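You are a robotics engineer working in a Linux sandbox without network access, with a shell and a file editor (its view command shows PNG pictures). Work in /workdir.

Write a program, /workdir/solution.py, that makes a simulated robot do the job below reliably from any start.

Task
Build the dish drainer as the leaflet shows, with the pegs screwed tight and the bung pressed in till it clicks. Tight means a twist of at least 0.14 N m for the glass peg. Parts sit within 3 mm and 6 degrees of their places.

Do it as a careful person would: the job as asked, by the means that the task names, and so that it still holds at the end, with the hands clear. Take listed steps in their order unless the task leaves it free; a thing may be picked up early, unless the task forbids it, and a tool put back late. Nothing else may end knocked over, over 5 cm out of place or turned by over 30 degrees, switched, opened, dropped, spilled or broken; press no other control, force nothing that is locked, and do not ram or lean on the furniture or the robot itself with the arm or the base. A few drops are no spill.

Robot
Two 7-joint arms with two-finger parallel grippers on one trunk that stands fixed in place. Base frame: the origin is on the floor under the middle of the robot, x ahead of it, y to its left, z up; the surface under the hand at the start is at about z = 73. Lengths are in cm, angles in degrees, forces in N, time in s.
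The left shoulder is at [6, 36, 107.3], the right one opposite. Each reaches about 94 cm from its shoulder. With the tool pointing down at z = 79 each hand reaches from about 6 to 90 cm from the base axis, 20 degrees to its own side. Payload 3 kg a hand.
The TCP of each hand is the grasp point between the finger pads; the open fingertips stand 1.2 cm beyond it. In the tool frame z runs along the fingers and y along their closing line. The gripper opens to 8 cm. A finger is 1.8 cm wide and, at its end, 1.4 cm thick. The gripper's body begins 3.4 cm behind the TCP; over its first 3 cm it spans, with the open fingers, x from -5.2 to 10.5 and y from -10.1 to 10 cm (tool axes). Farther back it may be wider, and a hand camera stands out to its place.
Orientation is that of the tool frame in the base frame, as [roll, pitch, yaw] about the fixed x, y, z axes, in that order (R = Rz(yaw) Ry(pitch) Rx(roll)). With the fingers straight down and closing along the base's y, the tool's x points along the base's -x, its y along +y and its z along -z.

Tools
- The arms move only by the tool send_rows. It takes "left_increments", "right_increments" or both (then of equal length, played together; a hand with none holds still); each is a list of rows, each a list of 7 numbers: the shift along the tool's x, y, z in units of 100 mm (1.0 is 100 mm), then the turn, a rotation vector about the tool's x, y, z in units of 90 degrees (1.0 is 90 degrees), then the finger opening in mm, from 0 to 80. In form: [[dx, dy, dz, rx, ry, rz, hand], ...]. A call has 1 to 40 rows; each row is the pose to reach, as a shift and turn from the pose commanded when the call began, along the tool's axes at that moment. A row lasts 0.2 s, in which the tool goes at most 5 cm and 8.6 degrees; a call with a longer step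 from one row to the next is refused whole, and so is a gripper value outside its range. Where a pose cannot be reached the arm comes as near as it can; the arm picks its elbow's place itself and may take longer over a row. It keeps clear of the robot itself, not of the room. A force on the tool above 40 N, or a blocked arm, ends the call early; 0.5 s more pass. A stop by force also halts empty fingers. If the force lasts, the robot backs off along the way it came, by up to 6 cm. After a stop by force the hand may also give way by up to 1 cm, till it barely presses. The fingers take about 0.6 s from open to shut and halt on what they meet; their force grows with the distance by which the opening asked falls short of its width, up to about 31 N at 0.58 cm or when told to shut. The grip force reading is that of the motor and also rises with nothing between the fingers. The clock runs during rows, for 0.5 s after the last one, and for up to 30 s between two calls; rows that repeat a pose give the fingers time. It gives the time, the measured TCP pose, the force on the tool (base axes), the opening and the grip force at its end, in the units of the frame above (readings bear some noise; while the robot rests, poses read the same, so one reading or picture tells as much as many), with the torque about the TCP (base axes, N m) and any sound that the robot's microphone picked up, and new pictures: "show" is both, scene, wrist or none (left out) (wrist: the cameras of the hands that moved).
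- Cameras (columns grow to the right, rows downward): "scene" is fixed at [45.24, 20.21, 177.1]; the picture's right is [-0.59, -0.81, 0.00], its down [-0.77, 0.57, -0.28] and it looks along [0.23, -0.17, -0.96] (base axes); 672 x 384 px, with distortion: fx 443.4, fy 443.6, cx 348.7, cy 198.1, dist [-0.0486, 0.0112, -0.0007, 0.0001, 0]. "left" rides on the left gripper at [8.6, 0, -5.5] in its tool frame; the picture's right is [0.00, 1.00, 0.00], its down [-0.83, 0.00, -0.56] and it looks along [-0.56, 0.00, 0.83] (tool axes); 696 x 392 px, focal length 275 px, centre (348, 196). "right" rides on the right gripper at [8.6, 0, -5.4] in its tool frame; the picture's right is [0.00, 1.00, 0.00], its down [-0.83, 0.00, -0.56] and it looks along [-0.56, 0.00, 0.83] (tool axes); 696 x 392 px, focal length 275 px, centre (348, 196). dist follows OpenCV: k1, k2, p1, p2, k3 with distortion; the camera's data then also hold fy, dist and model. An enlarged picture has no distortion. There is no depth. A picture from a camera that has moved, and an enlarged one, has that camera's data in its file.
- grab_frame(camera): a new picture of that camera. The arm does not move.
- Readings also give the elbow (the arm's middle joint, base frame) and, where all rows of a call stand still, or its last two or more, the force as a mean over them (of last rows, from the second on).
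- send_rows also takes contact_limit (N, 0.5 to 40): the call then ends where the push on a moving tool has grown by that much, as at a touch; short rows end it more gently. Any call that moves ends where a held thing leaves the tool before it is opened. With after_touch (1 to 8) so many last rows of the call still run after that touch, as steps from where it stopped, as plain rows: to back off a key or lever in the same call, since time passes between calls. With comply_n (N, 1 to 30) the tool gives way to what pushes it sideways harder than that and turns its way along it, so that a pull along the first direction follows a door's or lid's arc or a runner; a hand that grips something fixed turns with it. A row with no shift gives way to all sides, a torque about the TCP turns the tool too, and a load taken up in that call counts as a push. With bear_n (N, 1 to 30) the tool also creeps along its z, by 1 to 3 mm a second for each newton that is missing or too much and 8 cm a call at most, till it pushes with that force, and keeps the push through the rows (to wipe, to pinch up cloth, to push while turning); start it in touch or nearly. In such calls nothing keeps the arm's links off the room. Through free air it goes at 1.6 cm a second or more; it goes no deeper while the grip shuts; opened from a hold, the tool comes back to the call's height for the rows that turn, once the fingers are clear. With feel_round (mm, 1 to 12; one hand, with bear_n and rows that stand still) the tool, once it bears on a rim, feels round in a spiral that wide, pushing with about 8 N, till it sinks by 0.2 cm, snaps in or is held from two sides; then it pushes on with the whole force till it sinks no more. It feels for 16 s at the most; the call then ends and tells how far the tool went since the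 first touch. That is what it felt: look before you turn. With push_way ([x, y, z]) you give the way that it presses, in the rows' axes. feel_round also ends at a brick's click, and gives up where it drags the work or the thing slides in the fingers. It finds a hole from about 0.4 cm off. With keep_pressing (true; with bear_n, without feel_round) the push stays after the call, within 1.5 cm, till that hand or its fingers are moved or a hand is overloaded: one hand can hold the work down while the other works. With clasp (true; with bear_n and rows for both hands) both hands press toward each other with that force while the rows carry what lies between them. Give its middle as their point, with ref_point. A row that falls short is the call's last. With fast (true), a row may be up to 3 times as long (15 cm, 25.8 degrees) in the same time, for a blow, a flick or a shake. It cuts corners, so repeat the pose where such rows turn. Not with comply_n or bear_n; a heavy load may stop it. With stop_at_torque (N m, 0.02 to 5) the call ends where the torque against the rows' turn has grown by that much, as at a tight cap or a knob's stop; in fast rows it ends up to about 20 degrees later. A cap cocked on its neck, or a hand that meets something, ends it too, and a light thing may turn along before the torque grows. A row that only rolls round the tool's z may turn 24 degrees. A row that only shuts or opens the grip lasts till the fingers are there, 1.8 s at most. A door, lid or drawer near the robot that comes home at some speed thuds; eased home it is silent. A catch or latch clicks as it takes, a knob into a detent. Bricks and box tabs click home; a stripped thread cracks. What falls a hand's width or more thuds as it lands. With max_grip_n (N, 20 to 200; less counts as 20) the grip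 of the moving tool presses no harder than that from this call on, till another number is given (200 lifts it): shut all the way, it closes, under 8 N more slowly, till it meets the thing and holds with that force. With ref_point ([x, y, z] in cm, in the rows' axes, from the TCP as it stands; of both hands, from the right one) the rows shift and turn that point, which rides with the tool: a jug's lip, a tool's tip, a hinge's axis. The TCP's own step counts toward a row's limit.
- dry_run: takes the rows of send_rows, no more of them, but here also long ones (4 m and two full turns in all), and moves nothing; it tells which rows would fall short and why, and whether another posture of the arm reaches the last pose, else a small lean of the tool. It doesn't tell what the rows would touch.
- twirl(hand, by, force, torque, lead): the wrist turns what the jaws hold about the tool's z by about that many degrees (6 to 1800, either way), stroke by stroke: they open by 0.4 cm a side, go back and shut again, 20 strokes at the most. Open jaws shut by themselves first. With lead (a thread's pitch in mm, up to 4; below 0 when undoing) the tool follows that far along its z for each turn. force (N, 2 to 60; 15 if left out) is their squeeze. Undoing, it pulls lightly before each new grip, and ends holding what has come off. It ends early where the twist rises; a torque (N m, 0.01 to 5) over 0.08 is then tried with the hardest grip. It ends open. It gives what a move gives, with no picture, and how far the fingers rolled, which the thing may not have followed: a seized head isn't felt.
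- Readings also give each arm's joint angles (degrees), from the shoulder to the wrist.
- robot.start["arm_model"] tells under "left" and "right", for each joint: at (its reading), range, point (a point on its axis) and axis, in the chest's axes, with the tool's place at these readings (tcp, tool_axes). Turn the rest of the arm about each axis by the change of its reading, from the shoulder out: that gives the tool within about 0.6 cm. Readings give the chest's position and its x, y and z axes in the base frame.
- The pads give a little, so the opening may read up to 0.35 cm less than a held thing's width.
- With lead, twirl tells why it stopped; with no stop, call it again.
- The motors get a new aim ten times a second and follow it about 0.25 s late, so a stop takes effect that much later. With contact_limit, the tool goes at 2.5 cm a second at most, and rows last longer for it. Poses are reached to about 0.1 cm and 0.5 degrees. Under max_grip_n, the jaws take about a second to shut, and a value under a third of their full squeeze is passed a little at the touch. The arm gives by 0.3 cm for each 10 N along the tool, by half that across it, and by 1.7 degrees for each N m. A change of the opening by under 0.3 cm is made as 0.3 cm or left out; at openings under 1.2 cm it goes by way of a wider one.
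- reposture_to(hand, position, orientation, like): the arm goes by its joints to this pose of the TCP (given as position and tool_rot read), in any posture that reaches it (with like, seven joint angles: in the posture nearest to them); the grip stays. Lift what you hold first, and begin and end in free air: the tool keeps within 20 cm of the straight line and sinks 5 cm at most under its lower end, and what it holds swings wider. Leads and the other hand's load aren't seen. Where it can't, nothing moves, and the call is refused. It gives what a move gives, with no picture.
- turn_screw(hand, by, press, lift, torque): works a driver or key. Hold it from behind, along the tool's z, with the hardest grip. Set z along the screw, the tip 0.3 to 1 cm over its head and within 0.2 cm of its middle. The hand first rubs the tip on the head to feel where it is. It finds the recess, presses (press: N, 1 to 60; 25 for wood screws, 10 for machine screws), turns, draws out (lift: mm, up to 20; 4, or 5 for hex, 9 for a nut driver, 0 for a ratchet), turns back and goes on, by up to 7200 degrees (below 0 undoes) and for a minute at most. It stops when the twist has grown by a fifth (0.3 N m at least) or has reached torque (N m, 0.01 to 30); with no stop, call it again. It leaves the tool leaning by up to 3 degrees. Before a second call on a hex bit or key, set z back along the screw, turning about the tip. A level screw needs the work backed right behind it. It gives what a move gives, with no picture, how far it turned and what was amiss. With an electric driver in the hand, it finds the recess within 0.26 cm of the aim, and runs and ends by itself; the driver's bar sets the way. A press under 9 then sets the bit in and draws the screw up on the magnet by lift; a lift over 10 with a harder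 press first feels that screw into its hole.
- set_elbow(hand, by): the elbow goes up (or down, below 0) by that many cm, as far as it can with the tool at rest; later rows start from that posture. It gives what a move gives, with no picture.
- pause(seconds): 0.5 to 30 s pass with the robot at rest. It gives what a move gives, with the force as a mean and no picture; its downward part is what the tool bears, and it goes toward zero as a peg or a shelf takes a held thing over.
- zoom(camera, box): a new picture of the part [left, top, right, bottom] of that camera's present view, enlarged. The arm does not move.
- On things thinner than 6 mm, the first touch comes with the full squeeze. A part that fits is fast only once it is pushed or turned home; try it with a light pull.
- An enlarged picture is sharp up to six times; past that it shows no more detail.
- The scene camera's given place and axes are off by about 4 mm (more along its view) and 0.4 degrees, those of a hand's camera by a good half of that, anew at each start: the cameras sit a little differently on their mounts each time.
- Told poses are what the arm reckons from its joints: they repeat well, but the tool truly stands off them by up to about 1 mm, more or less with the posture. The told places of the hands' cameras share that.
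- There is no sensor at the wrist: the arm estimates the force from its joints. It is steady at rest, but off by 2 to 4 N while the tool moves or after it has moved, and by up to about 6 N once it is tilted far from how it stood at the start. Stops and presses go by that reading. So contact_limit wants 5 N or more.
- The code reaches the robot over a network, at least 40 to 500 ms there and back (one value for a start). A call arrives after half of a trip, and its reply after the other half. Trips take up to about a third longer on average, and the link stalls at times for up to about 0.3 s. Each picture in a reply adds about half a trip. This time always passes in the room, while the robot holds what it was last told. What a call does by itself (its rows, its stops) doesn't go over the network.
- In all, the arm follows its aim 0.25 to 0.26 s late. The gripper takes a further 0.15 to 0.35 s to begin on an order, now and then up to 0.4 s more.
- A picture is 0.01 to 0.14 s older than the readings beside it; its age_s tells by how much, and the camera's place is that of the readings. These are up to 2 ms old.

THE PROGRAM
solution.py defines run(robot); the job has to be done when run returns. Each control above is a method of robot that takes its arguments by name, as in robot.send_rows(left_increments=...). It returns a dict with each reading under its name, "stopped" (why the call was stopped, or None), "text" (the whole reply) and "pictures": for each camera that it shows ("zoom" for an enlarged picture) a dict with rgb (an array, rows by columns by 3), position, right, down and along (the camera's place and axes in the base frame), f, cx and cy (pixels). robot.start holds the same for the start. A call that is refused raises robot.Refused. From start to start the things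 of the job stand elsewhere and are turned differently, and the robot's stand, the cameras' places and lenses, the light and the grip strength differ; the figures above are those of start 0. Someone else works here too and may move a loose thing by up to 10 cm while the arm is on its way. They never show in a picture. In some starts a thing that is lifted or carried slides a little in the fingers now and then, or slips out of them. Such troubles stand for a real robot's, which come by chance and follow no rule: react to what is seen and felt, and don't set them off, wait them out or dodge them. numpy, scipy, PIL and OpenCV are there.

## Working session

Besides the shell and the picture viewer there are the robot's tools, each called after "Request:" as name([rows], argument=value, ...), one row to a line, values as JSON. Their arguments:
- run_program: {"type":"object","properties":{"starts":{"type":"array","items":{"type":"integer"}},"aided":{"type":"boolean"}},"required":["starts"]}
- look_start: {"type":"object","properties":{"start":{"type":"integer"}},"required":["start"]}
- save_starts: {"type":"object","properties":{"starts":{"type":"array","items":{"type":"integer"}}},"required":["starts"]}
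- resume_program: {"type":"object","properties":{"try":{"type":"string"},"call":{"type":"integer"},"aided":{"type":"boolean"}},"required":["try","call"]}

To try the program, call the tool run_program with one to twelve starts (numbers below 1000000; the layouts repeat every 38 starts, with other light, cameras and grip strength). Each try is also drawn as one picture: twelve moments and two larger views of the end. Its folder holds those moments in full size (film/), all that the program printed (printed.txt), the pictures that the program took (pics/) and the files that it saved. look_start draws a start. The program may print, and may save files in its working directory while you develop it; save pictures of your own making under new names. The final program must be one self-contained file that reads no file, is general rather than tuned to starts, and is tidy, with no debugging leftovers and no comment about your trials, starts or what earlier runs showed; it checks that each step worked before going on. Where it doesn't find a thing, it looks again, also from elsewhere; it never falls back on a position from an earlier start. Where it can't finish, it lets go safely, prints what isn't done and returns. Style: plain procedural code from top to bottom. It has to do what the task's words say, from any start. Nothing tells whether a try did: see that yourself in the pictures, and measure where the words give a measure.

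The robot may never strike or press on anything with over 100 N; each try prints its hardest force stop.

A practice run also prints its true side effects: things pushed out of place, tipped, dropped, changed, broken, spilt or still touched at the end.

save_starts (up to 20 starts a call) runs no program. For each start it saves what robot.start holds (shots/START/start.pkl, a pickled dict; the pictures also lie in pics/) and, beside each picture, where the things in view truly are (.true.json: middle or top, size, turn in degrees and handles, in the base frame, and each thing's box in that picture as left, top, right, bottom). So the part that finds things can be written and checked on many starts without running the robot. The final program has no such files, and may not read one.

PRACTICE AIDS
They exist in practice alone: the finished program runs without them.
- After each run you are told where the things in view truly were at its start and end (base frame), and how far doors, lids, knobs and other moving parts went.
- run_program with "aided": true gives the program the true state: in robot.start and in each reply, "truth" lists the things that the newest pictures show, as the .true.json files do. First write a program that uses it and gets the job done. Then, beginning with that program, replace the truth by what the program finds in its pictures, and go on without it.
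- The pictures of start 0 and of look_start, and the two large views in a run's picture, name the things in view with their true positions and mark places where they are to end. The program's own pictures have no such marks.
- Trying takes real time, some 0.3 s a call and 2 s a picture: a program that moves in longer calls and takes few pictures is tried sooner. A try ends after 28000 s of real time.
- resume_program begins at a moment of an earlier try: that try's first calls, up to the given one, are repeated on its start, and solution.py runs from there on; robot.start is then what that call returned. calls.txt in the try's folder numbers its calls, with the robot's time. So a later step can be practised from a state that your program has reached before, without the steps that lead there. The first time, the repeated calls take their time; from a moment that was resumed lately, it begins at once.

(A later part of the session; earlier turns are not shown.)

View /tmp/m.png

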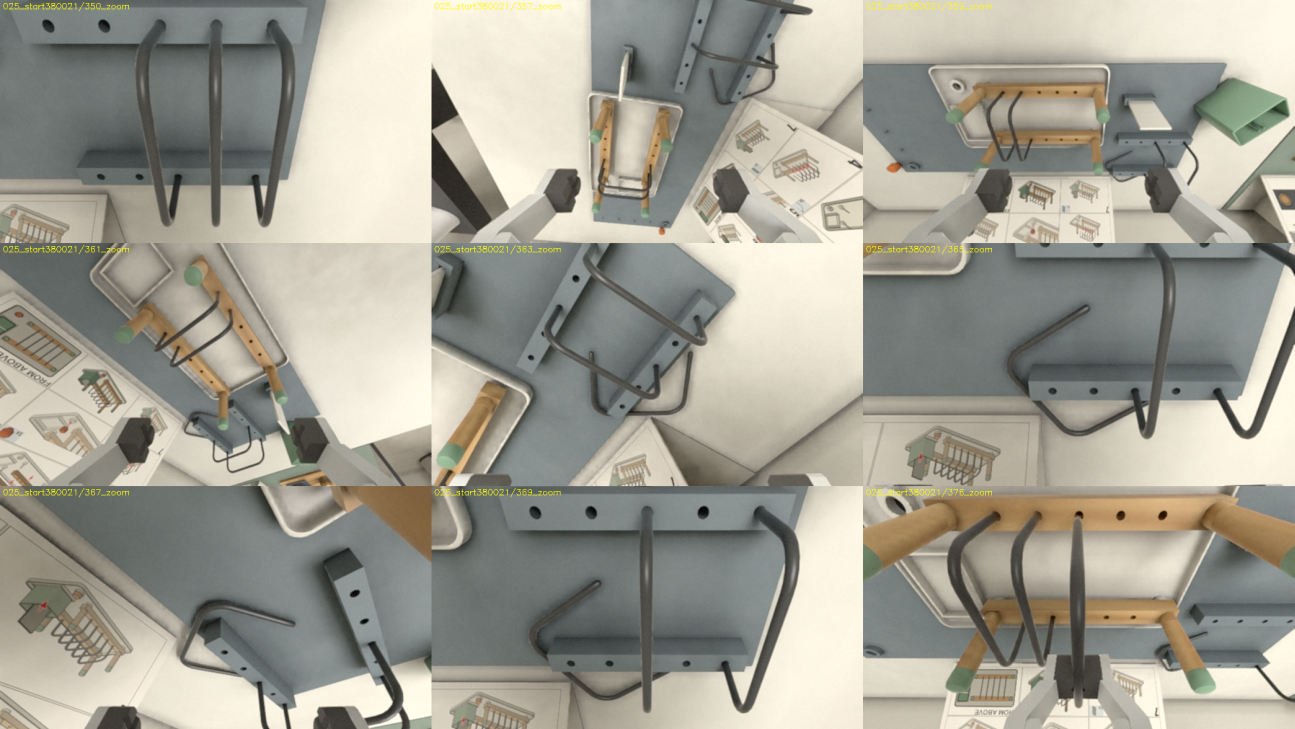

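```bash
cd /workdir && for f in runs/0*/log.txt; do awk -v f=$(dirname $f | xargs basename) '/LOST/{k=$4; n=$2; want=1; next} want&&/ find (hoop|rail|peg|bung|holder|divider)/{print f, n, k, $0; want=0}' $f; done | sed 's/  */ /g' | cut -c1-150; cat t13.py
```

```text
010_start7 #155 rail 332.7 #161 find rail 1.99 [ 67.42 -23.64 75. ] [0. 0. 1.] yaw -180.0
013_start4 #232 hoop 797.3 #238 find hoop 0.97 [74.35 28.43 78.84] [ 0. -0. 1.] yaw 0.1
016_start11 #61 rail 129.1 #67 find rail 1.99 [52.77 3.74 73.98] [0. 0. 1.] yaw -79.7
016_start19 #86 peg 207.2 #98 find rail 2.04 [ 77.48 -23.54 74.99] [0. 0. 1.] yaw 179.9
016_start7 #79 rail 160.2 #86 find rail 1.99 [47.34 9.82 74.01] [ 0. -0. 1.] yaw -105.5
017_start0 #139 peg 327.5 #160 find peg 1.57 [ 72.5 -34.86 78.27] [0. 0. 1.] yaw 149.0
017_start0 #206 hoop 461.5 #226 find hoop 1.14 [79.5 33.03 78.73] [-0. -0. 1.] yaw 0.3
017_start0 #274 hoop 556.6 #292 find hoop 1.26 [61.18 20.8 74.25] [ 0.09 -1. -0. ] yaw 5.4
017_start0 #362 bung 688.7 #382 find bung 1.85 [ 75.22 -38.49 75.07] [ 0. -0. 1.] yaw -115.2
017_start0 #414 holder 762.0 #432 find holder 1.71 [42.96 -9.6 77.47] [-0. 0. 1.] yaw -60.2
017_start0 #466 divider 839.1 #484 find divider 0.70
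017_start10 #86 peg 196.7 #107 find peg 1.55 [ 67.53 -35.12 78.04] [0. 0.01 1. ] yaw 47.2
017_start10 #258 hoop 537.7 #278 find hoop 0.95 [74.44 23.27 78.8 ] [-0. -0. 1.] yaw -0.0
017_start10 #310 hoop 612.5 #330 find hoop 0.96 [74.43 20.31 78.8 ] [-0. 0. 1.] yaw -0.2
017_start10 #371 bung 701.0 #391 find bung 1.96 [ 79.32 -35.09 75.06] [-0. -0. 1.] yaw -43.2
017_start10 #486 holder 907.1 #506 find holder 1.83 [63.98 30.9 78.46] [ 0. -0. 1.] yaw -82.6
017_start10 #545 divider 992.0 #564 find divider 1.63 [59. 21.34 79.25] [0.08 0.03 1. ] yaw 85.6
017_start13 #170 peg 369.4 #191 find peg 1.67 [ 61.66 -29.87 78.26] [-0. 0. 1.] yaw 171.8
017_start13 #211 peg 407.2 #218 find peg 1.30 [69.89 9.54 75.18] [0.05 1. 0.02] yaw 72.2
017_start13 #236 hoop 446.4 #248 find hoop 0.70
017_start13 #264 hoop 491.7 #285 find hoop 1.64 [78.54 40.46 73.67] [ 0.11 0.99 -0.04] yaw 173.5
017_start13 #362 bung 643.8 #375 find hoop 0.70
017_start13 #451 holder 845.5 #470 find hoop 0.70
017_start13 #504 divider 922.1 #525 find hoop 1.27 [71.69 34.95 75.49] [ 0.57 -0.82 -0. ] yaw 34.9
017_start15 #170 peg 425.5 #190 find peg 1.58 [ 83.45 -40.03 78.09] [0.01 0.01 1. ] yaw 159.7
017_start15 #252 hoop 580.4 #270 find hoop 0.91 [84.39 21.6 78.96] [ 0. -0. 1.] yaw 0.1
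017_start15 #318 hoop 693.6 #336 find hoop 0.70
017_start15 #362 bung 783.2 #384 find hoop 0.70
017_start15 #422 holder 902.7 #441 find hoop 0.70
017_start17 #91 peg 219.6 #111 find peg 1.44 [55. 10.84 74.27] [0.71 0.69 0.13] yaw 2.7
017_start17 #231 hoop 542.7 #251 find hoop 1.04 [79.48 32.98 78.74] [-0. 0. 1.] yaw 0.2
017_start17 #283 hoop 623.3 #301 find hoop 1.09 [79.46 29.74 78.71] [-0. 0. 1.] yaw 0.1
017_start17 #391 bung 817.9 #412 find bung 1.77 [ 61.9 -43.48 74.06] [-0. 0. -1.] yaw -160.7
017_start17 #470 holder 991.9 #489 find holder 1.34 [52.63 24.44 77.13] [-0.99 0.11 0. ] yaw -126.2
017_start17 #568 divider 1165.9 #587 find divider 1.62 [64.23 21.27 79.16] [0. 0. 1.] yaw 89.0
017_start19 #116 peg 272.1 #135 find peg 1.53 [55.42 11.73 77.29] [-0. -0. 1.] yaw 176.8
017_start19 #149 peg 308.5 #156 find peg 1.48 [55.02 11.8 77.29] [-0. -0. 1.] yaw 156.4
017_start19 #236 peg 526.2 #242 find peg 1.66 [ 83.38 -30.04 78.29] [-0. -0. 1.] yaw 86.3
017_start19 #331 hoop 729.2 #349 find hoop 0.70
017_start19 #365 hoop 781.9 #383 find hoop 0.79 [82.38 22.26 75. ] [-0.26 -0.94 0.21] yaw -16.7
017_start19 #472 holder 1043.7 #492 find hoop 0.70
017_start19 #529 divider 1142.2 #548 find hoop 0.70
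017_start2 #120 peg 282.9 #139 find peg 1.41 [ 73.92 -15.07 75.68] [0.6 0.76 0.26] yaw 47.4
017_start2 #255 hoop 611.6 #275 find hoop 0.70
017_start2 #318 hoop 705.5 #325 find hoop 0.93 [84.44 31.26 78.75] [ 0. -0. 1.] yaw -0.3
017_start2 #688 holder 1453.9 #707 find hoop 0.70
017_start2 #742 divider 1549.0 #761 find hoop 0.70
017_start3 #151 peg 358.2 #171 find peg 1.54 [ 66.52 -21.34 78.26] [-0. 0. 1.] yaw 158.3
017_start3 #246 hoop 534.8 #267 find hoop 0.70
017_start3 #284 hoop 588.0 #305 find hoop 1.17 [74.4 42.93 78.76] [-0. -0. 1.] yaw 0.3
017_start3 #375 bung 757.8 #394 find hoop 0.70
017_start3 #426 holder 854.9 #446 find hoop 0.70
017_start4 #86 peg 196.3 #105 find peg 1.48 [ 69.02 -22.45 78.3 ] [-0. 0. 1.] yaw 33.5
017_start4 #263 hoop 548.5 #283 find hoop 0.70
017_start4 #306 bung 626.4 #326 find hoop 0.92 [71.24 -8.95 74.88] [ 0.01 -1. -0. ] yaw 0.5
017_start4 #358 holder 726.8 #375 find hoop 1.02 [74.24 34.53 78.78] [ 0. -0. 1.] yaw 0.1
017_start4 #389 holder 763.9 #396 find holder 1.62 [58.61 32.29 78.5 ] [ 0. -0. 1.] yaw 7.3
017_start4 #431 divider 846.6 #450 find divider 1.57 [58.88 26.07 79.25] [0.09 0.03 1. ] yaw 86.2
017_start5 #142 peg 327.7 #160 find peg 1.54 [ 62.01 -40.14 78.03] [-0. 0.01 1. ] yaw 66.0
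017_start5 #210 hoop 450.7 #229 find hoop 1.15 [67.07 20.4 78.5 ] [-0.07 0.04 1. ] yaw 53.1
017_start5 #275 hoop 546.5 #294 find hoop 1.11 [74.38 21.35 78.96] [0. 0. 1.] yaw 0.1
017_start5 #367 bung 697.9 #386 find bung 1.67 [ 82.27 -37.19 75.26] [-1. 0.08 0. ] yaw -94.3
017_start5 #447 holder 862.8 #466 find holder 1.71 [62.12 34.3 78.31] [-0. 0.13 0.99] yaw -118.3
017_start5 #514 divider 965.8 #532 find divider 1.59 [59.53 16.26 79.26] [0. 0. 1.] yaw 90.5
017_start8 #127 peg 286.1 #146 find peg 1.55 [ 74.18 -39.09 78.22] [0.18 0.23 0.96] yaw 161.1
017_start8 #218 hoop 495.4 #238 find hoop 1.13 [74.39 27.95 78.86] [-0. -0. 1.] yaw 0.2
017_start8 #286 hoop 597.8 #305 find hoop 1.06 [74.59 28.45 74.27] [-0.99 0.1 -0. ] yaw -95.9
017_start8 #374 bung 749.6 #393 find bung 1.65 [ 75.45 -52.82 74.18] [ 0.6 -0.8 -0. ] yaw -143.4
017_start8 #455 holder 919.6 #473 find holder 1.88 [53.1 26.65 78.48] [-0. -0. 1.] yaw -66.0
017_start8 #509 divider 1005.3 #527 find divider 1.61 [59.54 16.34 79.18] [0. 0. 1.] yaw 89.1
017_start9 #141 peg 289.4 #160 find peg 1.47 [ 59.93 -11.77 73.91] [-0.24 0.97 -0. ] yaw 13.6
017_start9 #232 hoop 466.2 #250 find hoop 0.95 [84.46 33.27 78.76] [-0. -0. 1.] yaw -0.0
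017_start9 #326 hoop 605.0 #344 find hoop 1.12 [84.4 42.86 78.74] [-0. -0. 1.] yaw 0.1
017_start9 #385 bung 711.8 #405 find bung 1.82 [ 57.96 -21.65 74.09] [0. 0. 1.] yaw -33.3
017_start9 #437 holder 803.2 #456 find holder 1.65 [65.27 45.42 78.49] [-0. 0. 1.] yaw -80.8
017_start9 #493 divider 885.8 #512 find divider 1.57 [69.31 31.32 79.1 ] [0.05 0. 1. ] yaw 89.6
018_start0 #132 peg 258.3 #138 find peg 1.60 [ 68.98 -19.81 78.27] [0. 0. 1.] yaw 158.1
018_start0 #184 hoop 346.1 #190 find hoop 1.39 [77.11 14.14 78.59] [ 0.06 -0.03 1. ] yaw 8.1
018_start0 #237 divider 440.1 #243 find divider 0.90
018_start1 #144 peg 304.0 #151 find peg 1.32 [63.57 -7.68 78.9 ] [-0. 0. 1.] yaw 13.8
018_start1 #211 hoop 417.9 #217 find hoop 1.10 [77.49 26.09 79.01] [-0.05 -0.24 0.97] yaw -155.8
018_start11 #111 peg 218.5 #117 find peg 1.35 [71.26 2.07 75.53] [ 0.94 -0.34 0. ] yaw 70.1
018_start11 #253 hoop 454.5 #259 find hoop 1.31 [75.56 23.74 78.98] [-0. -0. 1.] yaw -116.5
018_start11 #291 hoop 518.3 #298 find hoop 1.10 [77.27 24.42 79.27] [0.09 0.11 0.99] yaw 48.1
018_start11 #519 divider 999.2 #525 find divider 1.36 [89.27 11.09 74.09] [-0.02 1. 0. ] yaw -179.1
018_start14 #160 peg 324.4 #167 find peg 1.46 [73.22 -2.19 78.63] [0.01 0.01 1. ] yaw 107.1
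018_start14 #230 hoop 441.1 #236 find hoop 1.11 [76.17 3.19 76.56] [ 0.07 -0.95 0.29] yaw 5.0
018_start14 #284 divider 545.5 #290 find divider 0.90
018_start15 #122 peg 268.8 #128 find peg 1.56 [ 57.88 -15.15 73.92] [-0.33 0.95 -0. ] yaw 19.1
018_start15 #238 hoop 487.0 #245 find hoop 0.90
018_start15 #282 hoop 568.0 #288 find hoop 0.90
018_start15 #346 divider 697.3 #352 find divider 0.90
018_start16 #125 peg 267.7 #131 find peg 1.26 [ 61.16 -23.51 78.35] [-0. 0. 1.] yaw -142.8
018_start16 #225 hoop 439.9 #231 find hoop 0.93 [69.29 0.81 76.46] [ 0.25 -0.89 0.38] yaw 16.0
018_start16 #266 divider 527.5 #272 find divider 1.16 [82.25 -4.96 74.38] [ 0.95 0.01 -0.31] yaw 92.0
018_start18 #99 peg 218.8 #105 find peg 1.64 [ 72.58 -26.7 78.3 ] [-0. 0. 1.] yaw 38.8
018_start18 #197 hoop 406.3 #204 find hoop 1.39 [68.7 -2.01 76.52] [-0.03 -0.95 0.31] yaw -1.0
018_start18 #243 divider 497.9 #249 find divider 0.90
018_start2 #133 peg 302.3 #139 find peg 1.53 [ 59.23 -11.47 73.82] [-0.18 0.98 0. ] yaw 10.6
018_start2 #292 hoop 609.8 #298 find hoop 0.90
018_start2 #341 divider 708.7 #347 find divider 0.90
018_start5 #113 peg 225.8 #119 find peg 0.90
018_start5 #228 hoop 410.8 #235 find peg 0.90
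018_start5 #287 divider 513.6 #293 find peg 0.90
018_start6 #121 peg 248.4 #127 find peg 1.58 [ 42.52 -23.17 73.91] [-0.55 0.84 -0. ] yaw 33.1
018_start6 #232 hoop 453.8 #238 find hoop 0.98 [72.73 31.19 79.14] [-0.03 -0.31 0.95] yaw -157.3
018_start6 #295 hoop 567.1 #301 find hoop 1.00 [68.67 10.46 76.63] [ 0.1 -0.95 0.29] yaw 7.0
018_start6 #339 divider 654.7 #345 find divider 0.90
018_start7 #171 peg 327.0 #177 find peg 1.44 [ 63.38 -13.04 78.3 ] [-0. 0. 1.] yaw 160.3
018_start7 #190 peg 354.3 #196 find peg 1.54 [ 63.3 -13.16 78.3 ] [-0. -0. 1.] yaw 170.1
018_start7 #241 hoop 439.7 #247 find hoop 0.91 [72.54 25.57 76.33] [-0.3 0.79 0.53] yaw -159.2
018_start7 #280 hoop 502.1 #286 find hoop 1.24 [68.24 5.9 76.83] [-0.03 -1. -0.01] yaw -1.8
018_start7 #322 divider 573.3 #328 find divider 1.08 [61.99 33.03 79.2 ] [0. 0. 1.] yaw 91.5
018_start9 #120 peg 235.7 #126 find peg 0.97 [66.88 8.98 81.74] [ 0. -0. 1.] yaw 179.8
018_start9 #246 hoop 436.9 #252 find hoop 1.58 [73.61 9.96 76.51] [-0.83 -0.54 -0.13] yaw -58.8
018_start9 #392 hoop 682.7 #399 find hoop 0.90
019_start20 #63 peg 189.2 #87 find peg 1.58 [ 63.13 -33.01 74.91] [-0.91 0.42 0. ] yaw 65.2
019_start24 #80 rail 177.3 #87 find rail 1.90 [37.52 -6.28 74.03] [0. 0. 1.] yaw 94.3
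019_start24 #219 hoop 819.0 #225 find hoop 1.24 [74.48 21.25 78.7 ] [-0. 0. 1.] yaw -0.5
019_start25 #50 rail 122.1 #58 find rail 2.06 [ 68.52 -12.07 74.98] [0. 0. 1.] yaw -176.4
019_start26 #77 rail 208.4 #84 find rail 2.06 [43.38 12. 73.97] [-0. -0. 1.] yaw 178.6
019_start26 #260 hoop 991.2 #266 find hoop 1.44 [79.56 25.14 78.74] [-0. -0. 1.] yaw -179.9
019_start26 #279 hoop 1032.9 #285 find hoop 1.43 [79.61 25.13 78.76] [0. 0. 1.] yaw 179.9
019_start28 #88 rail 185.4 #95 find rail 2.01 [ 72.49 -23.48 74.97] [0. 0. 1.] yaw 179.8
020_start114 #132 peg 259.8 #138 find peg 1.40 [ 76.66 -31.52 78.29] [-0. -0. 1.] yaw 146.7
020_start114 #183 hoop 346.1 #189 find hoop 1.37 [79.5 32.85 78.81] [0. 0. 1.] yaw 0.0
020_start114 #236 hoop 431.4 #242 find hoop 1.43 [79.41 26.4 78.77] [-0. -0. 1.] yaw -0.0
020_start114 #275 hoop 490.2 #281 find hoop 1.31 [79.46 23.21 78.78] [-0. -0. 1.] yaw 179.9
020_start114 #338 bung 592.5 #345 find bung 1.91 [ 75.4 -38.78 75.09] [-0. -0. 1.] yaw -23.5
020_start114 #375 holder 652.1 #381 find holder 2.01 [61.39 32.15 78.46] [-0. 0. 1.] yaw 60.9
020_start114 #429 divider 748.1 #436 find divider 1.61 [64.21 21.25 79.14] [0.07 0.01 1. ] yaw 89.0
020_start115 #82 peg 222.1 #88 find peg 1.57 [ 75.02 -24.32 74.9 ] [ 0.3 0.95 -0. ] yaw -17.7
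020_start115 #208 hoop 494.7 #214 find hoop 0.90
020_start115 #535 hoop 1244.9 #541 find hoop 1.43 [87.09 32.29 75.05] [ 0.85 -0.52 0.01] yaw 58.4
020_start115 #623 hoop 1456.0 #630 find hoop 1.60 [79.32 23.27 78.78] [0. 0. 1.] yaw 0.1
020_start115 #669 bung 1566.4 #675 find bung 1.94 [ 86.61 -37.41 75.18] [-1. 0.04 -0. ] yaw -92.2
020_start116 #131 peg 270.9 #137 find peg 1.73 [ 68.36 -24.53 78.21] [0. 0.02 1. ] yaw 132.9
020_start116 #224 hoop 432.1 #230 find hoop 1.44 [84.61 37.77 78.67] [ 0. -0. 1.] yaw -179.9
020_start116 #261 hoop 494.9 #267 find hoop 1.50 [84.55 34.59 78.69] [-0. -0. 1.] yaw 179.8
020_start116 #312 hoop 583.8 #318 find hoop 1.56 [84.6 28.21 78.7 ] [ 0. -0. 1.] yaw -0.2
020_start116 #388 bung 747.6 #395 find bung 1.98 [ 91.99 -30.76 75.12] [0. 0. 1.] yaw 95.5
020_start116 #456 holder 890.4 #462 find holder 1.96 [68.31 36.31 78.49] [-0. 0. 1.] yaw -118.4
020_start116 #498 divider 963.9 #504 find divider 1.57 [69.38 26.31 79.05] [0.06 0. 1. ] yaw 90.1
020_start119 #126 peg 317.3 #132 find peg 1.47 [ 61.91 -33.09 78.01] [-0.02 0. 1. ] yaw 65.7
020_start119 #179 hoop 427.9 #185 find hoop 1.31 [74.48 28.23 78.77] [-0. 0. 1.] yaw 0.1
020_start119 #200 hoop 473.6 #206 find hoop 1.33 [70.26 19.9 78.1 ] [-0.08 0.35 0.93] yaw -167.8
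020_start119 #219 holder 551.7 #241 find holder 1.94 [61.92 33.85 78.22] [-0. 0.15 0.99] yaw -118.5
020_start119 #270 hoop 636.3 #276 find hoop 1.62 [74.45 27.9 78.79] [ 0. -0. 1.] yaw -0.0
020_start119 #323 hoop 746.2 #330 find hoop 1.21 [70.04 21.03 75.5 ] [-0.21 0.92 0.32] yaw -167.0
020_start119 #587 bung 1406.1 #593 find hoop 0.90
020_start119 #701 holder 1717.6 #707 find hoop 1.73 [ 32.87 -19.97 72.94] [ 0.77 0.64 -0.01] yaw 129.9
020_start120 #113 peg 222.7 #119 find peg 1.67 [ 40.89 -30.56 73.86] [-0.71 0.7 0. ] yaw 45.3
020_start120 #231 hoop 408.4 #237 find peg 0.90
020_start120 #270 hoop 471.1 #276 find peg 0.90
020_start120 #307 hoop 530.4 #313 find peg 0.90
020_start120 #416 bung 763.7 #422 find peg 0.90
020_start120 #501 holder 965.4 #510 find peg 0.90
020_start120 #545 divider 1036.3 #551 find peg 0.90
020_start121 #138 peg 301.2 #144 find peg 1.66 [ 54.71 -28.18 78.14] [0.01 0.01 1. ] yaw 119.1
020_start121 #221 hoop 457.1 #227 find hoop 1.38 [70.99 27.84 75.62] [-0.41 0.85 0.32] yaw -154.2
020_start121 #302 hoop 614.8 #308 find hoop 1.26 [74.47 25.24 78.8 ] [0. 0. 1.] yaw -179.5
020_start121 #590 hoop 1188.7 #597 find hoop 1.23 [ 51.83 -19.15 76.47] [ 0.75 -0.55 0.37] yaw 53.5
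020_start123 #202 peg 410.6 #208 find peg 1.69 [ 66.23 -14.18 78.27] [-0. -0. 1.] yaw 42.0
020_start123 #280 hoop 547.2 #286 find hoop 1.30 [81.04 26.35 76.02] [-0.36 -0.82 0.44] yaw -23.1
020_start123 #344 hoop 663.6 #350 find hoop 0.95 [81.6 34.83 75.39] [-0.12 -0.94 0.33] yaw -6.7
020_start123 #404 bung 815.4 #410 find bung 1.91 [ 64.39 -25.16 75.07] [-0. -0. -1.] yaw -155.0
020_start123 #574 holder 1248.0 #581 find holder 1.78 [55.92 8.03 75.77] [-0.98 0.2 -0. ] yaw -101.4
020_start125 #113 peg 237.5 #120 find peg 1.61 [53.91 9.65 77.28] [-0. -0. 1.] yaw -178.2
020_start125 #225 hoop 431.7 #231 find hoop 1.36 [79.38 34.73 78.86] [-0. -0. 1.] yaw -179.7
020_start125 #293 hoop 549.9 #299 find hoop 1.43 [79.34 25.12 78.86] [-0. -0. 1.] yaw -179.8
020_start125 #355 bung 667.4 #361 find bung 1.84 [ 54.15 -24.6 74.18] [-0.99 0.15 -0. ] yaw -98.6
020_start125 #426 holder 830.1 #432 find holder 1.90 [65.81 37.81 76.78] [-1. -0.05 0. ] yaw -87.0
020_start128 #130 peg 253.0 #136 find peg 1.55 [ 61.31 -28.51 74.49] [-0.71 0.68 -0.18] yaw -18.6
020_start128 #212 hoop 389.0 #218 find hoop 0.90
020_start128 #253 hoop 459.0 #260 find hoop 1.21 [81.79 25.29 75.61] [0. 0.95 0.32] yaw 179.8
020_start128 #290 hoop 517.1 #296 find hoop 1.31 [84.74 29.47 78.85] [ 0. -0. 1.] yaw -179.9
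020_start128 #403 bung 735.9 #410 find bung 1.90 [ 92.07 -27.11 75.05] [0. 0. 1.] yaw -72.9
020_start128 #468 holder 868.4 #474 find holder 1.91 [51.32 -1.65 77.42] [-0. 0. 1.] yaw 91.9
020_start128 #507 divider 934.4 #513 find divider 1.67 [69.49 21.45 79.2 ] [ 0.06 -0. 1. ] yaw 89.7
020_start135 #170 peg 349.6 #176 find peg 1.36 [ 71.11 -25.69 78.27] [-0.17 -0.16 0.97] yaw 32.9
020_start135 #233 hoop 462.6 #239 find hoop 1.18 [80.88 26.2 76.07] [-0.44 -0.79 0.43] yaw -29.8
< truncated lines 182-199 >
021_start156 #49 rail 123.6 #56 find rail 2.00 [ 79.98 -24.23 75.02] [ 0. -0. 1.] yaw 171.9
021_start156 #385 holder 1120.9 #392 find holder 1.96 [49.21 44.92 77.5 ] [-0. 0. 1.] yaw -133.0
021_start177 #381 holder 1034.9 #387 find holder 2.14 [61.56 45.82 78.41] [-0. -0. 1.] yaw 50.6
023_start197 #251 hoop 858.4 #257 find hoop 1.62 [74.45 25.05 78.62] [-0. 0. 1.] yaw -180.0
024_start252 #158 hoop 783.5 #165 find hoop 1.47 [77.04 -2.61 75.97] [ 0.51 -0.86 -0.05] yaw 31.7
024_start254 #48 rail 120.4 #54 find rail 2.10 [54.11 -1.33 73.98] [ 0. -0. 1.] yaw 82.2
024_start254 #192 peg 590.5 #199 find peg 1.64 [ 72.74 -30.15 78. ] [-0. 0. 1.] yaw 165.5
024_start256 #277 hoop 846.9 #283 find hoop 1.58 [79.37 25.11 78.86] [ 0. -0. 1.] yaw 180.0
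024_start284 #65 rail 172.9 #72 find rail 2.12 [ 68.58 -33.37 75.02] [-0. 0. 1.] yaw 179.7
024_start284 #385 holder 1331.2 #392 find holder 2.09 [50.73 19.58 78.29] [-0.18 0. 0.98] yaw -14.8
from t10 import *
def scene(s):
    r=R(); r.start=pickle.load(open(f'shots/{s}/start.pkl','rb')); wake(r); S['logfile']='-'
    tr=truth(s); pg=[t['centre'] for t in tr if 'peg' in t['name']]; B=np.array([min(c[0] for c in pg)+10.5,pg[0][1]+33.5,74]); S['board']=S['base']=shift(*B)
    P=[('peg',shift(*B+(-10.5+5.8*k,-33.5,0))) for k in range(4)]+[('hoop',shift(*B+(8,21.6+3.2*k,.4))) for k in range(5)]+[('divider',shift(*B+(-7.3,22.8,0))@turn('z',90))]
    for t in tr:
        for k in ('rail','bung','holder'):
            if k in t['name']:
                tilt=t['tilt'] if t['tilt']>80 else 0
                rest=turn('z',t['yaw']+(90 if k=='holder' else 0))@turn('x' if k=='rail' else 'y',180 if tilt>150 else 90 if tilt else 0)
                P.append((k,shift(*t['centre'])@rest@shift(*-middle_of(k))))
    S['parts']=[{'kind':k,'pose':T} for k,T in P]
def goals():
    B=S['base']
    return [('rail',B@shift(x,3.5,1.6)@turn('z',90)) for x in (5.5,-5.5)]+[('peg',B@shift(x,y,3.6)) for x in (5.5,-5.5) for y in STUD_Y]+[('hoop',B@shift(0,3.5+y,2.1)) for y in HOOP_HOLES]+[('bung',B@shift(*DRAIN[:2],.8)),('holder',B@shift(*FRAME,.8)),('divider',B@shift(*FRAME,1.1)@turn('z',90))]
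def desc(T): return 'y%.0f/%.0f'%(heading(-T[:3,0]),angle(-UP,T[:3,2]))
if __name__=='__main__':
  for s in map(int,sys.argv[1:]):
    scene(s); t0=time.time(); out=[]
    for kind,goal in goals():
        ps=[p for p in S['parts'] if p['kind']==kind and not p.get('done')]
        if not ps: continue
        p=min(ps,key=lambda p:(p['pose'][1,3]*(-1 if kind=='rail' else 1)+p['pose'][0,3]*.01)); o=kind[:3]+':'
        for k in range(5):
            leg=route(p,goal,surroundings(p))
            if leg is None:
                o+='NONE'
                if kind=='rail':
                    leg=route(p,goal,surroundings(*[q for q in S['parts'] if q['kind']=='peg'],p)); o+='(ok w/o pegs)' if leg else ''
                break
            G=leg['grip']; o+='%s[%.1f %s>%s s%.1f] '%(leg['hand'][0],leg['cost'],desc(leg['take']),desc(leg['leave']),carry(G,(0,0,.3))[0])
            if leg['last']: break
            p['pose']=leg['leave']@inv(G)
        p['pose']=goal; p['done']=1; out.append(o)
    print(s,S['base'][:2,3],'%.0fs'%(time.time()-t0),'; '.join(out))
```

```bash
cd /workdir && cat t10.py t51.py; cat runs/025_start380021/pics/365_zoom.json; cat e13.py; cat src/90_dbg.py src/91_dev.py
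```

```text
import build,glob,json,pickle,mont,geo,sys,time
exec(build.source())
class R: pass
def load(run,s):
    r=R(); r.start=pickle.load(open(f'shots/{s}/start.pkl','rb')); wake(r); S['logfile']='-'
    S.update(pickle.load(open(f'runs/{run}_start{s}/state.pkl','rb')))
    S['board']=S['base']=shift(*S['base'][:3,3])@turn('z',heading(S['base'][:3,0]))
    f=sorted(glob.glob(f'runs/{run}_start{s}/pics/*zoom.png'))
    return [make_view('right' if i<11 else 'left',geo.load(x),8.) for i,x in enumerate(f)]
def truth(s):
    T={}
    for c in ('scene','left','right'):
        d=json.load(open(f'shots/{s}/pics/000_{c}.true.json'))
        for t in d['things']: T[(t['name'],tuple(t['centre']))]=t
    return list(T.values())
if __name__=='__main__':
  for s in map(int,sys.argv[1:]):
    V=load('007',s); tr=truth(s); S['logfile']='/dev/null'; t0=time.time(); out=[]
    for kinds,views in ((('rail','peg','bung'),V[7:9]),(('bung',),V[9:11]),(('holder','hoop','divider'),V[17:19])):
        known=[]
        for kind in kinds:
            for k in range(KIT[kind]['count']):
                T=find(kind,views,known)
                if T is None: out.append(kind+' MISSING'); continue
                p={'kind':kind,'pose':T}; known.append(p); c=centre_of(p)
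                t=min((t for t in tr if kind in t['name']),key=lambda t:np.linalg.norm(c-t['centre']))
                e=c-t['centre']; tl=angle(UP,T[:3,2])
                bad=np.abs(e).max()>.35 or abs(tl-t['tilt'])>4
                out.append((kind+' %s t%.0f/%d'%(e,tl,t['tilt'])) if bad else '%s %.2f'%(kind[:2],np.linalg.norm(e[:2])))
    print(s,'%.0fs'%(time.time()-t0),'; '.join(out))
# fallen hoops of run 018: is there a grip, and a way to the hanging place?
from t13 import *
import glob, re
def cases(run='018'):
    for d in sorted(glob.glob(f'runs/{run}_start*'), key=lambda d:int(d.split('start')[1])):
        L=open(d+'/log.txt').read().split('\n'); s=int(d.split('start')[1]); cp=None; kind=None; last=None
        for l in L:
            m=re.search(r'#\d+ DROP (\w+) at',l)
            if m or ' STEP ' in l or ' leg ' in l or ' drag ' in l:
                if last: yield last
                last=None
                if m or cp: cp=None
            if m: kind=m[1]
            m=re.search(r'CHECKPOINT (d\d+)',l)
            if m: cp=m[1]
            m=re.search(r'find (\w+) ([\d.]+) \[(.*?)\] \[(.*?)\] yaw (\S+)',l)
            if m and cp and m[1]==kind:
                c=np.array(m[3].split(),float); z=unit(np.array(m[4].split(),float)); y=np.radians(float(m[5]))
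                x=np.array([np.cos(y),np.sin(y),0.]); x[2]=-(x@z)/z[2] if abs(z[2])>0.1 else 0; x=unit(x-z*(x@z))
                T=np.eye(4); T[:3,:3]=np.c_[x,np.cross(z,x),z]; T[:3,3]=c
                last=(s,d,cp,kind,T@shift(*-middle_of(kind)))
def load(s,d,cp,kind,T):
    scene(s); c=pickle.load(open(f'{d}/cp_{cp}.pkl','rb'))
    for k in ('parts','base','board'): S[k]=c[k]
    p=[p for p in S['parts'] if p['kind']==kind and p['pose'] is None][-1]; p['pose']=T
    return p
if __name__=='__main__':
  for case in cases():
    if case[3]!='hoop': continue
    p=load(*case); t0=time.time()
    if len(sys.argv)>1: S['parts']=[q for q in S['parts'] if q is p or q['kind']!='hoop' or q['fitted']]
    for skew in (0,10,-10,20,-20,30,-30):
        cost,tools=access('hoop',p['pose'],surroundings(p),skew); G,sp,gc,_=grips_of('hoop'); tot=cost+gc
        if np.isfinite(tot).any(): break
    h,g=np.unravel_index(np.argmin(tot),tot.shape)
    print(case[0],case[2],carry(inv(S['base']),centre_of(p)),'tilt %.0f'%angle(p['pose'][:3,2],UP),'fitted',sum(q['fitted'] and q['kind']=='hoop' for q in S['parts']),'skew',skew,'n',np.isfinite(tot).sum(),'best %.1f'%tot[h,g],HANDS[h],carry(G[g],(0,0,1)),lean_and_yaw(HANDS[h],tools[h,g])[3:],'%.1fs'%(time.time()-t0))
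  print(len(G))
{"position": [73.79, 32.18, 99.13], "right": [-0.0056, 1.0, 0.0053], "down": [0.8232, 0.0016, 0.5678], "along": [0.5678, 0.0075, -0.8232], "f": 571.2, "cx": 350.1, "cy": 232.3, "age_s": 0.038}# drop experiment: parts are let go on their way, to see where they land and whether they are recovered
DROPS = {"rail": 0, "peg": 1, "hoop": 2, "bung": 1, "holder": 1, "divider": 1}
NAMES = {"rail": "rail", "peg": "peg", "hoop": "hoop", "bung": "bung", "holder": "holder", "divider": "divider"}
_take, _send, _screw, _draw, _locate = take, send, screw, draw_nearer, locate
def take(part, leg, lift=3):
    ok = _take(part, leg, lift)
    S["drop"] = None
    if ok and lift and not part.get("dropped") and S["step"] in S["plan"] and part["kind"] == S["kind"]:
        S["plan"].remove(S["step"]); S["drop"] = S["rng"].uniform(*{"peg": (25, 48), "hoop": (11, 32), "divider": (12, 40)}[part["kind"]]); part["dropped"] = True
    return ok
def send(hand, poses, opening=None, **options):
    if S.get("drop") is None or hand not in S["held"] or not poses:
        return _send(hand, poses, opening, **options)
    way = np.cumsum(np.linalg.norm(np.diff([T[:3, 3] for T in [tool(hand)] + poses], axis=0), axis=1))
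    i = min(int(np.searchsorted(way, S["drop"])), max(len(poses) - 4, 0), 16); part = S["held"][hand]; start = tool(hand)
    rows = [list(as_six(inv(start) @ T) / (10, 10, 10, 90, 90, 90)) + [0 if k < i - 1 else min(80, 10 * part["width"] + 25)] for k, T in enumerate(poses[:i + 3])]
    S["reply"] = S["robot"].send_rows(**{hand + "_increments": rows}); told(hand, len(rows), "DROP", start)
    note("DROP", part["kind"], "at %.1f" % S["drop"], poses[i][:3, 3]); S["drop"] = None
    _send(hand, [raised(tool(hand), 3)]); grip(hand, 0); S["just"] = part["kind"]
    return False
def locate(part):
    if S.pop("just", None): checkpoint("d%d" % S["calls"])
    S["located"] = S.get("located", 0) + 1
    if S["located"] > 14: return False
    places = [(x, y, 0) for x in (0, -24) for y in (-30, 0, 30)]
    last = carry(inv(S["board"]), part["seen"] if part["seen"] is not None else S["board"][:3, 3]) * (1, 1, 0)
    for place in [last] + sorted(places, key=lambda place: np.linalg.norm(place - last))[:2]:
        part["pose"] = None; survey(None, place); truth_note(part["kind"])
        if part["pose"] is not None and inspect(part): return True
    return False
def truth_note(k):
    known = [centre_of(p) for p in standing() if p["fitted"]] + [carry(S["board"] @ T, middle_of(k)) for T in SLOTS.get(k, [])]
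    note("TRUTH", k, [(t["centre"], t["yaw"], t["tilt"]) for t in S.get("truth", []) if k in t["name"] and (t["tilt"] > 6 or all(np.linalg.norm(c - t["centre"]) > 0.8 for c in known)) and (k != "peg" or t["tilt"] > 6)])
_inspect = inspect
def inspect(part):
    ok = _inspect(part); truth_note(part["kind"]); return ok
def screw(hand):
    S["reply"] = S["robot"].twirl(hand=hand, by=100, force=15, torque=TIGHT, lead=1); told(hand, 0, "twirl", tool(hand))
    S["screws"] = S.get("screws", 0) + 1
    return True
class Spy:
    def __init__(s, r): s.r = r
    def __getattr__(s, n): return getattr(s.r, n)
    def zoom(s, **k):
        r = s.r.zoom(**k); t = r.get("truth") or []
        t = t.get("things", t) if isinstance(t, dict) else t
        if isinstance(t, dict): t = sum([v.get("things", v) if isinstance(v, dict) else v for v in t.values()], [])
        S["truth"] = t
        import json; open("truth.txt", "a").write(json.dumps([S.get("calls", 0) + 1, t]) + "\n")
        return r
def run(robot):
    try:
        wake(robot); S["robot"] = Spy(robot); get_ready(); checkpoint("ready"); draw_nearer()
        rng = S["rng"] = np.random.default_rng(int(S["base"][0, 3] * 1000) + 7)
        S["plan"] = [int(rng.integers(2, 6))] + [int(x) for x in 6 + rng.permutation(5)[:2]] + [13]
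        bad = []
        for n, (kind, goal) in enumerate(steps()):
            S["step"], S["kind"] = n, kind
            if kind == "bung": continue
            try: ok = install(kind, goal)
            except Exception: ok = False; note(traceback.format_exc())
            note("STEP", n, kind, ok); checkpoint("s%d" % n)
            if not ok: bad.append(kind); clear_hands()
            if not ok and kind in ("rail", "holder"): break
        print(bad); clear_hands()
    except Exception:
        note(traceback.format_exc()); print(traceback.format_exc()[-200:])
import os, pickle, time, traceback  # dbg
np.set_printoptions(precision=2, suppress=True, linewidth=220)  # dbg
def note(*a):  # dbg
    if S.get("logfile") == "-": return print(*a)  # dbg
    with open(S.get("logfile", "log.txt"), "a") as f: print(S.get("reply", {}).get("time_s", ""), "#%d" % S.get("calls", 0), *a, file=f)  # dbg
def draw(view, pairs, T):  # dbg
    im = view.setdefault("dbg", np.ascontiguousarray(np.clip(view["rgb"] * 190 / S["white"][view["hand"]][1], 0, 255).astype(np.uint8)[:, :, ::-1]))  # dbg
    for p, r in zip(project(view, carry(T, pairs[0])), misses(view, pairs, T)):  # dbg
        cv2.circle(im, (int(round(p[0])), int(round(p[1]))), 1, (0, 255, 0) if abs(r) < 1.5 else (0, 0, 255), -1)  # dbg
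    if "tag" in view: cv2.imwrite(view["tag"] + ".jpg", im)  # dbg
def keep(view):  # dbg
    S["calls"] = S.get("calls", 0) + 1; S["pics"] = S.get("pics", 2) + 1  # dbg
    view["tag"] = "d%04d" % S["calls"]; note("pic", view["hand"], view["tag"], "f%.0f" % view["f"], "w", view["width"])  # dbg
def told(hand, n, options, A):  # dbg
    S["calls"] = S.get("calls", 0) + 1; r = S["reply"]; T = tool(hand)  # dbg
    more = " | ".join(l for l in r["text"].split("\n") if not l.startswith(("left_", "right_", "chest", "time_s", "stops so far", "force stops so", "hardest press")) and "joints allow" not in l)  # dbg
    if isinstance(options, dict): options = " ".join("%s=%s" % (k[:7], v) for k, v in options.items() if k != "push_way")  # dbg
    note("  ", hand[0], n, T[:3, 3], "y%.0f t%.0f" % (heading(-T[:3, 0]), angle(-UP, T[:3, 2])), "e", T[:3, 3] - A[:3, 3], Rotation.from_matrix(T[:3, :3] @ A[:3, :3].T).as_rotvec(degrees=True).round(1), "F", reading(hand, "contact_force"), "T", reading(hand, "torque"), "w", reading(hand, "width"), "q", np.r_[reading(hand, "joint angles"), reading(hand, "elbow")].round(0).astype(int), options or "", more)  # dbg
def checkpoint(name):  # dbg
    note("CHECKPOINT", name, "call", S["calls"])  # dbg
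    pickle.dump({k: v for k, v in S.items() if k not in ("robot", "reply", "grips")}, open("cp_%s.pkl" % name, "wb"))  # dbg
def restore(robot, blob):  # dbg
    import base64, zlib  # dbg
    S.update(pickle.loads(zlib.decompress(base64.b64decode(blob))), robot=robot, reply=robot.start, grips={})  # dbg
```

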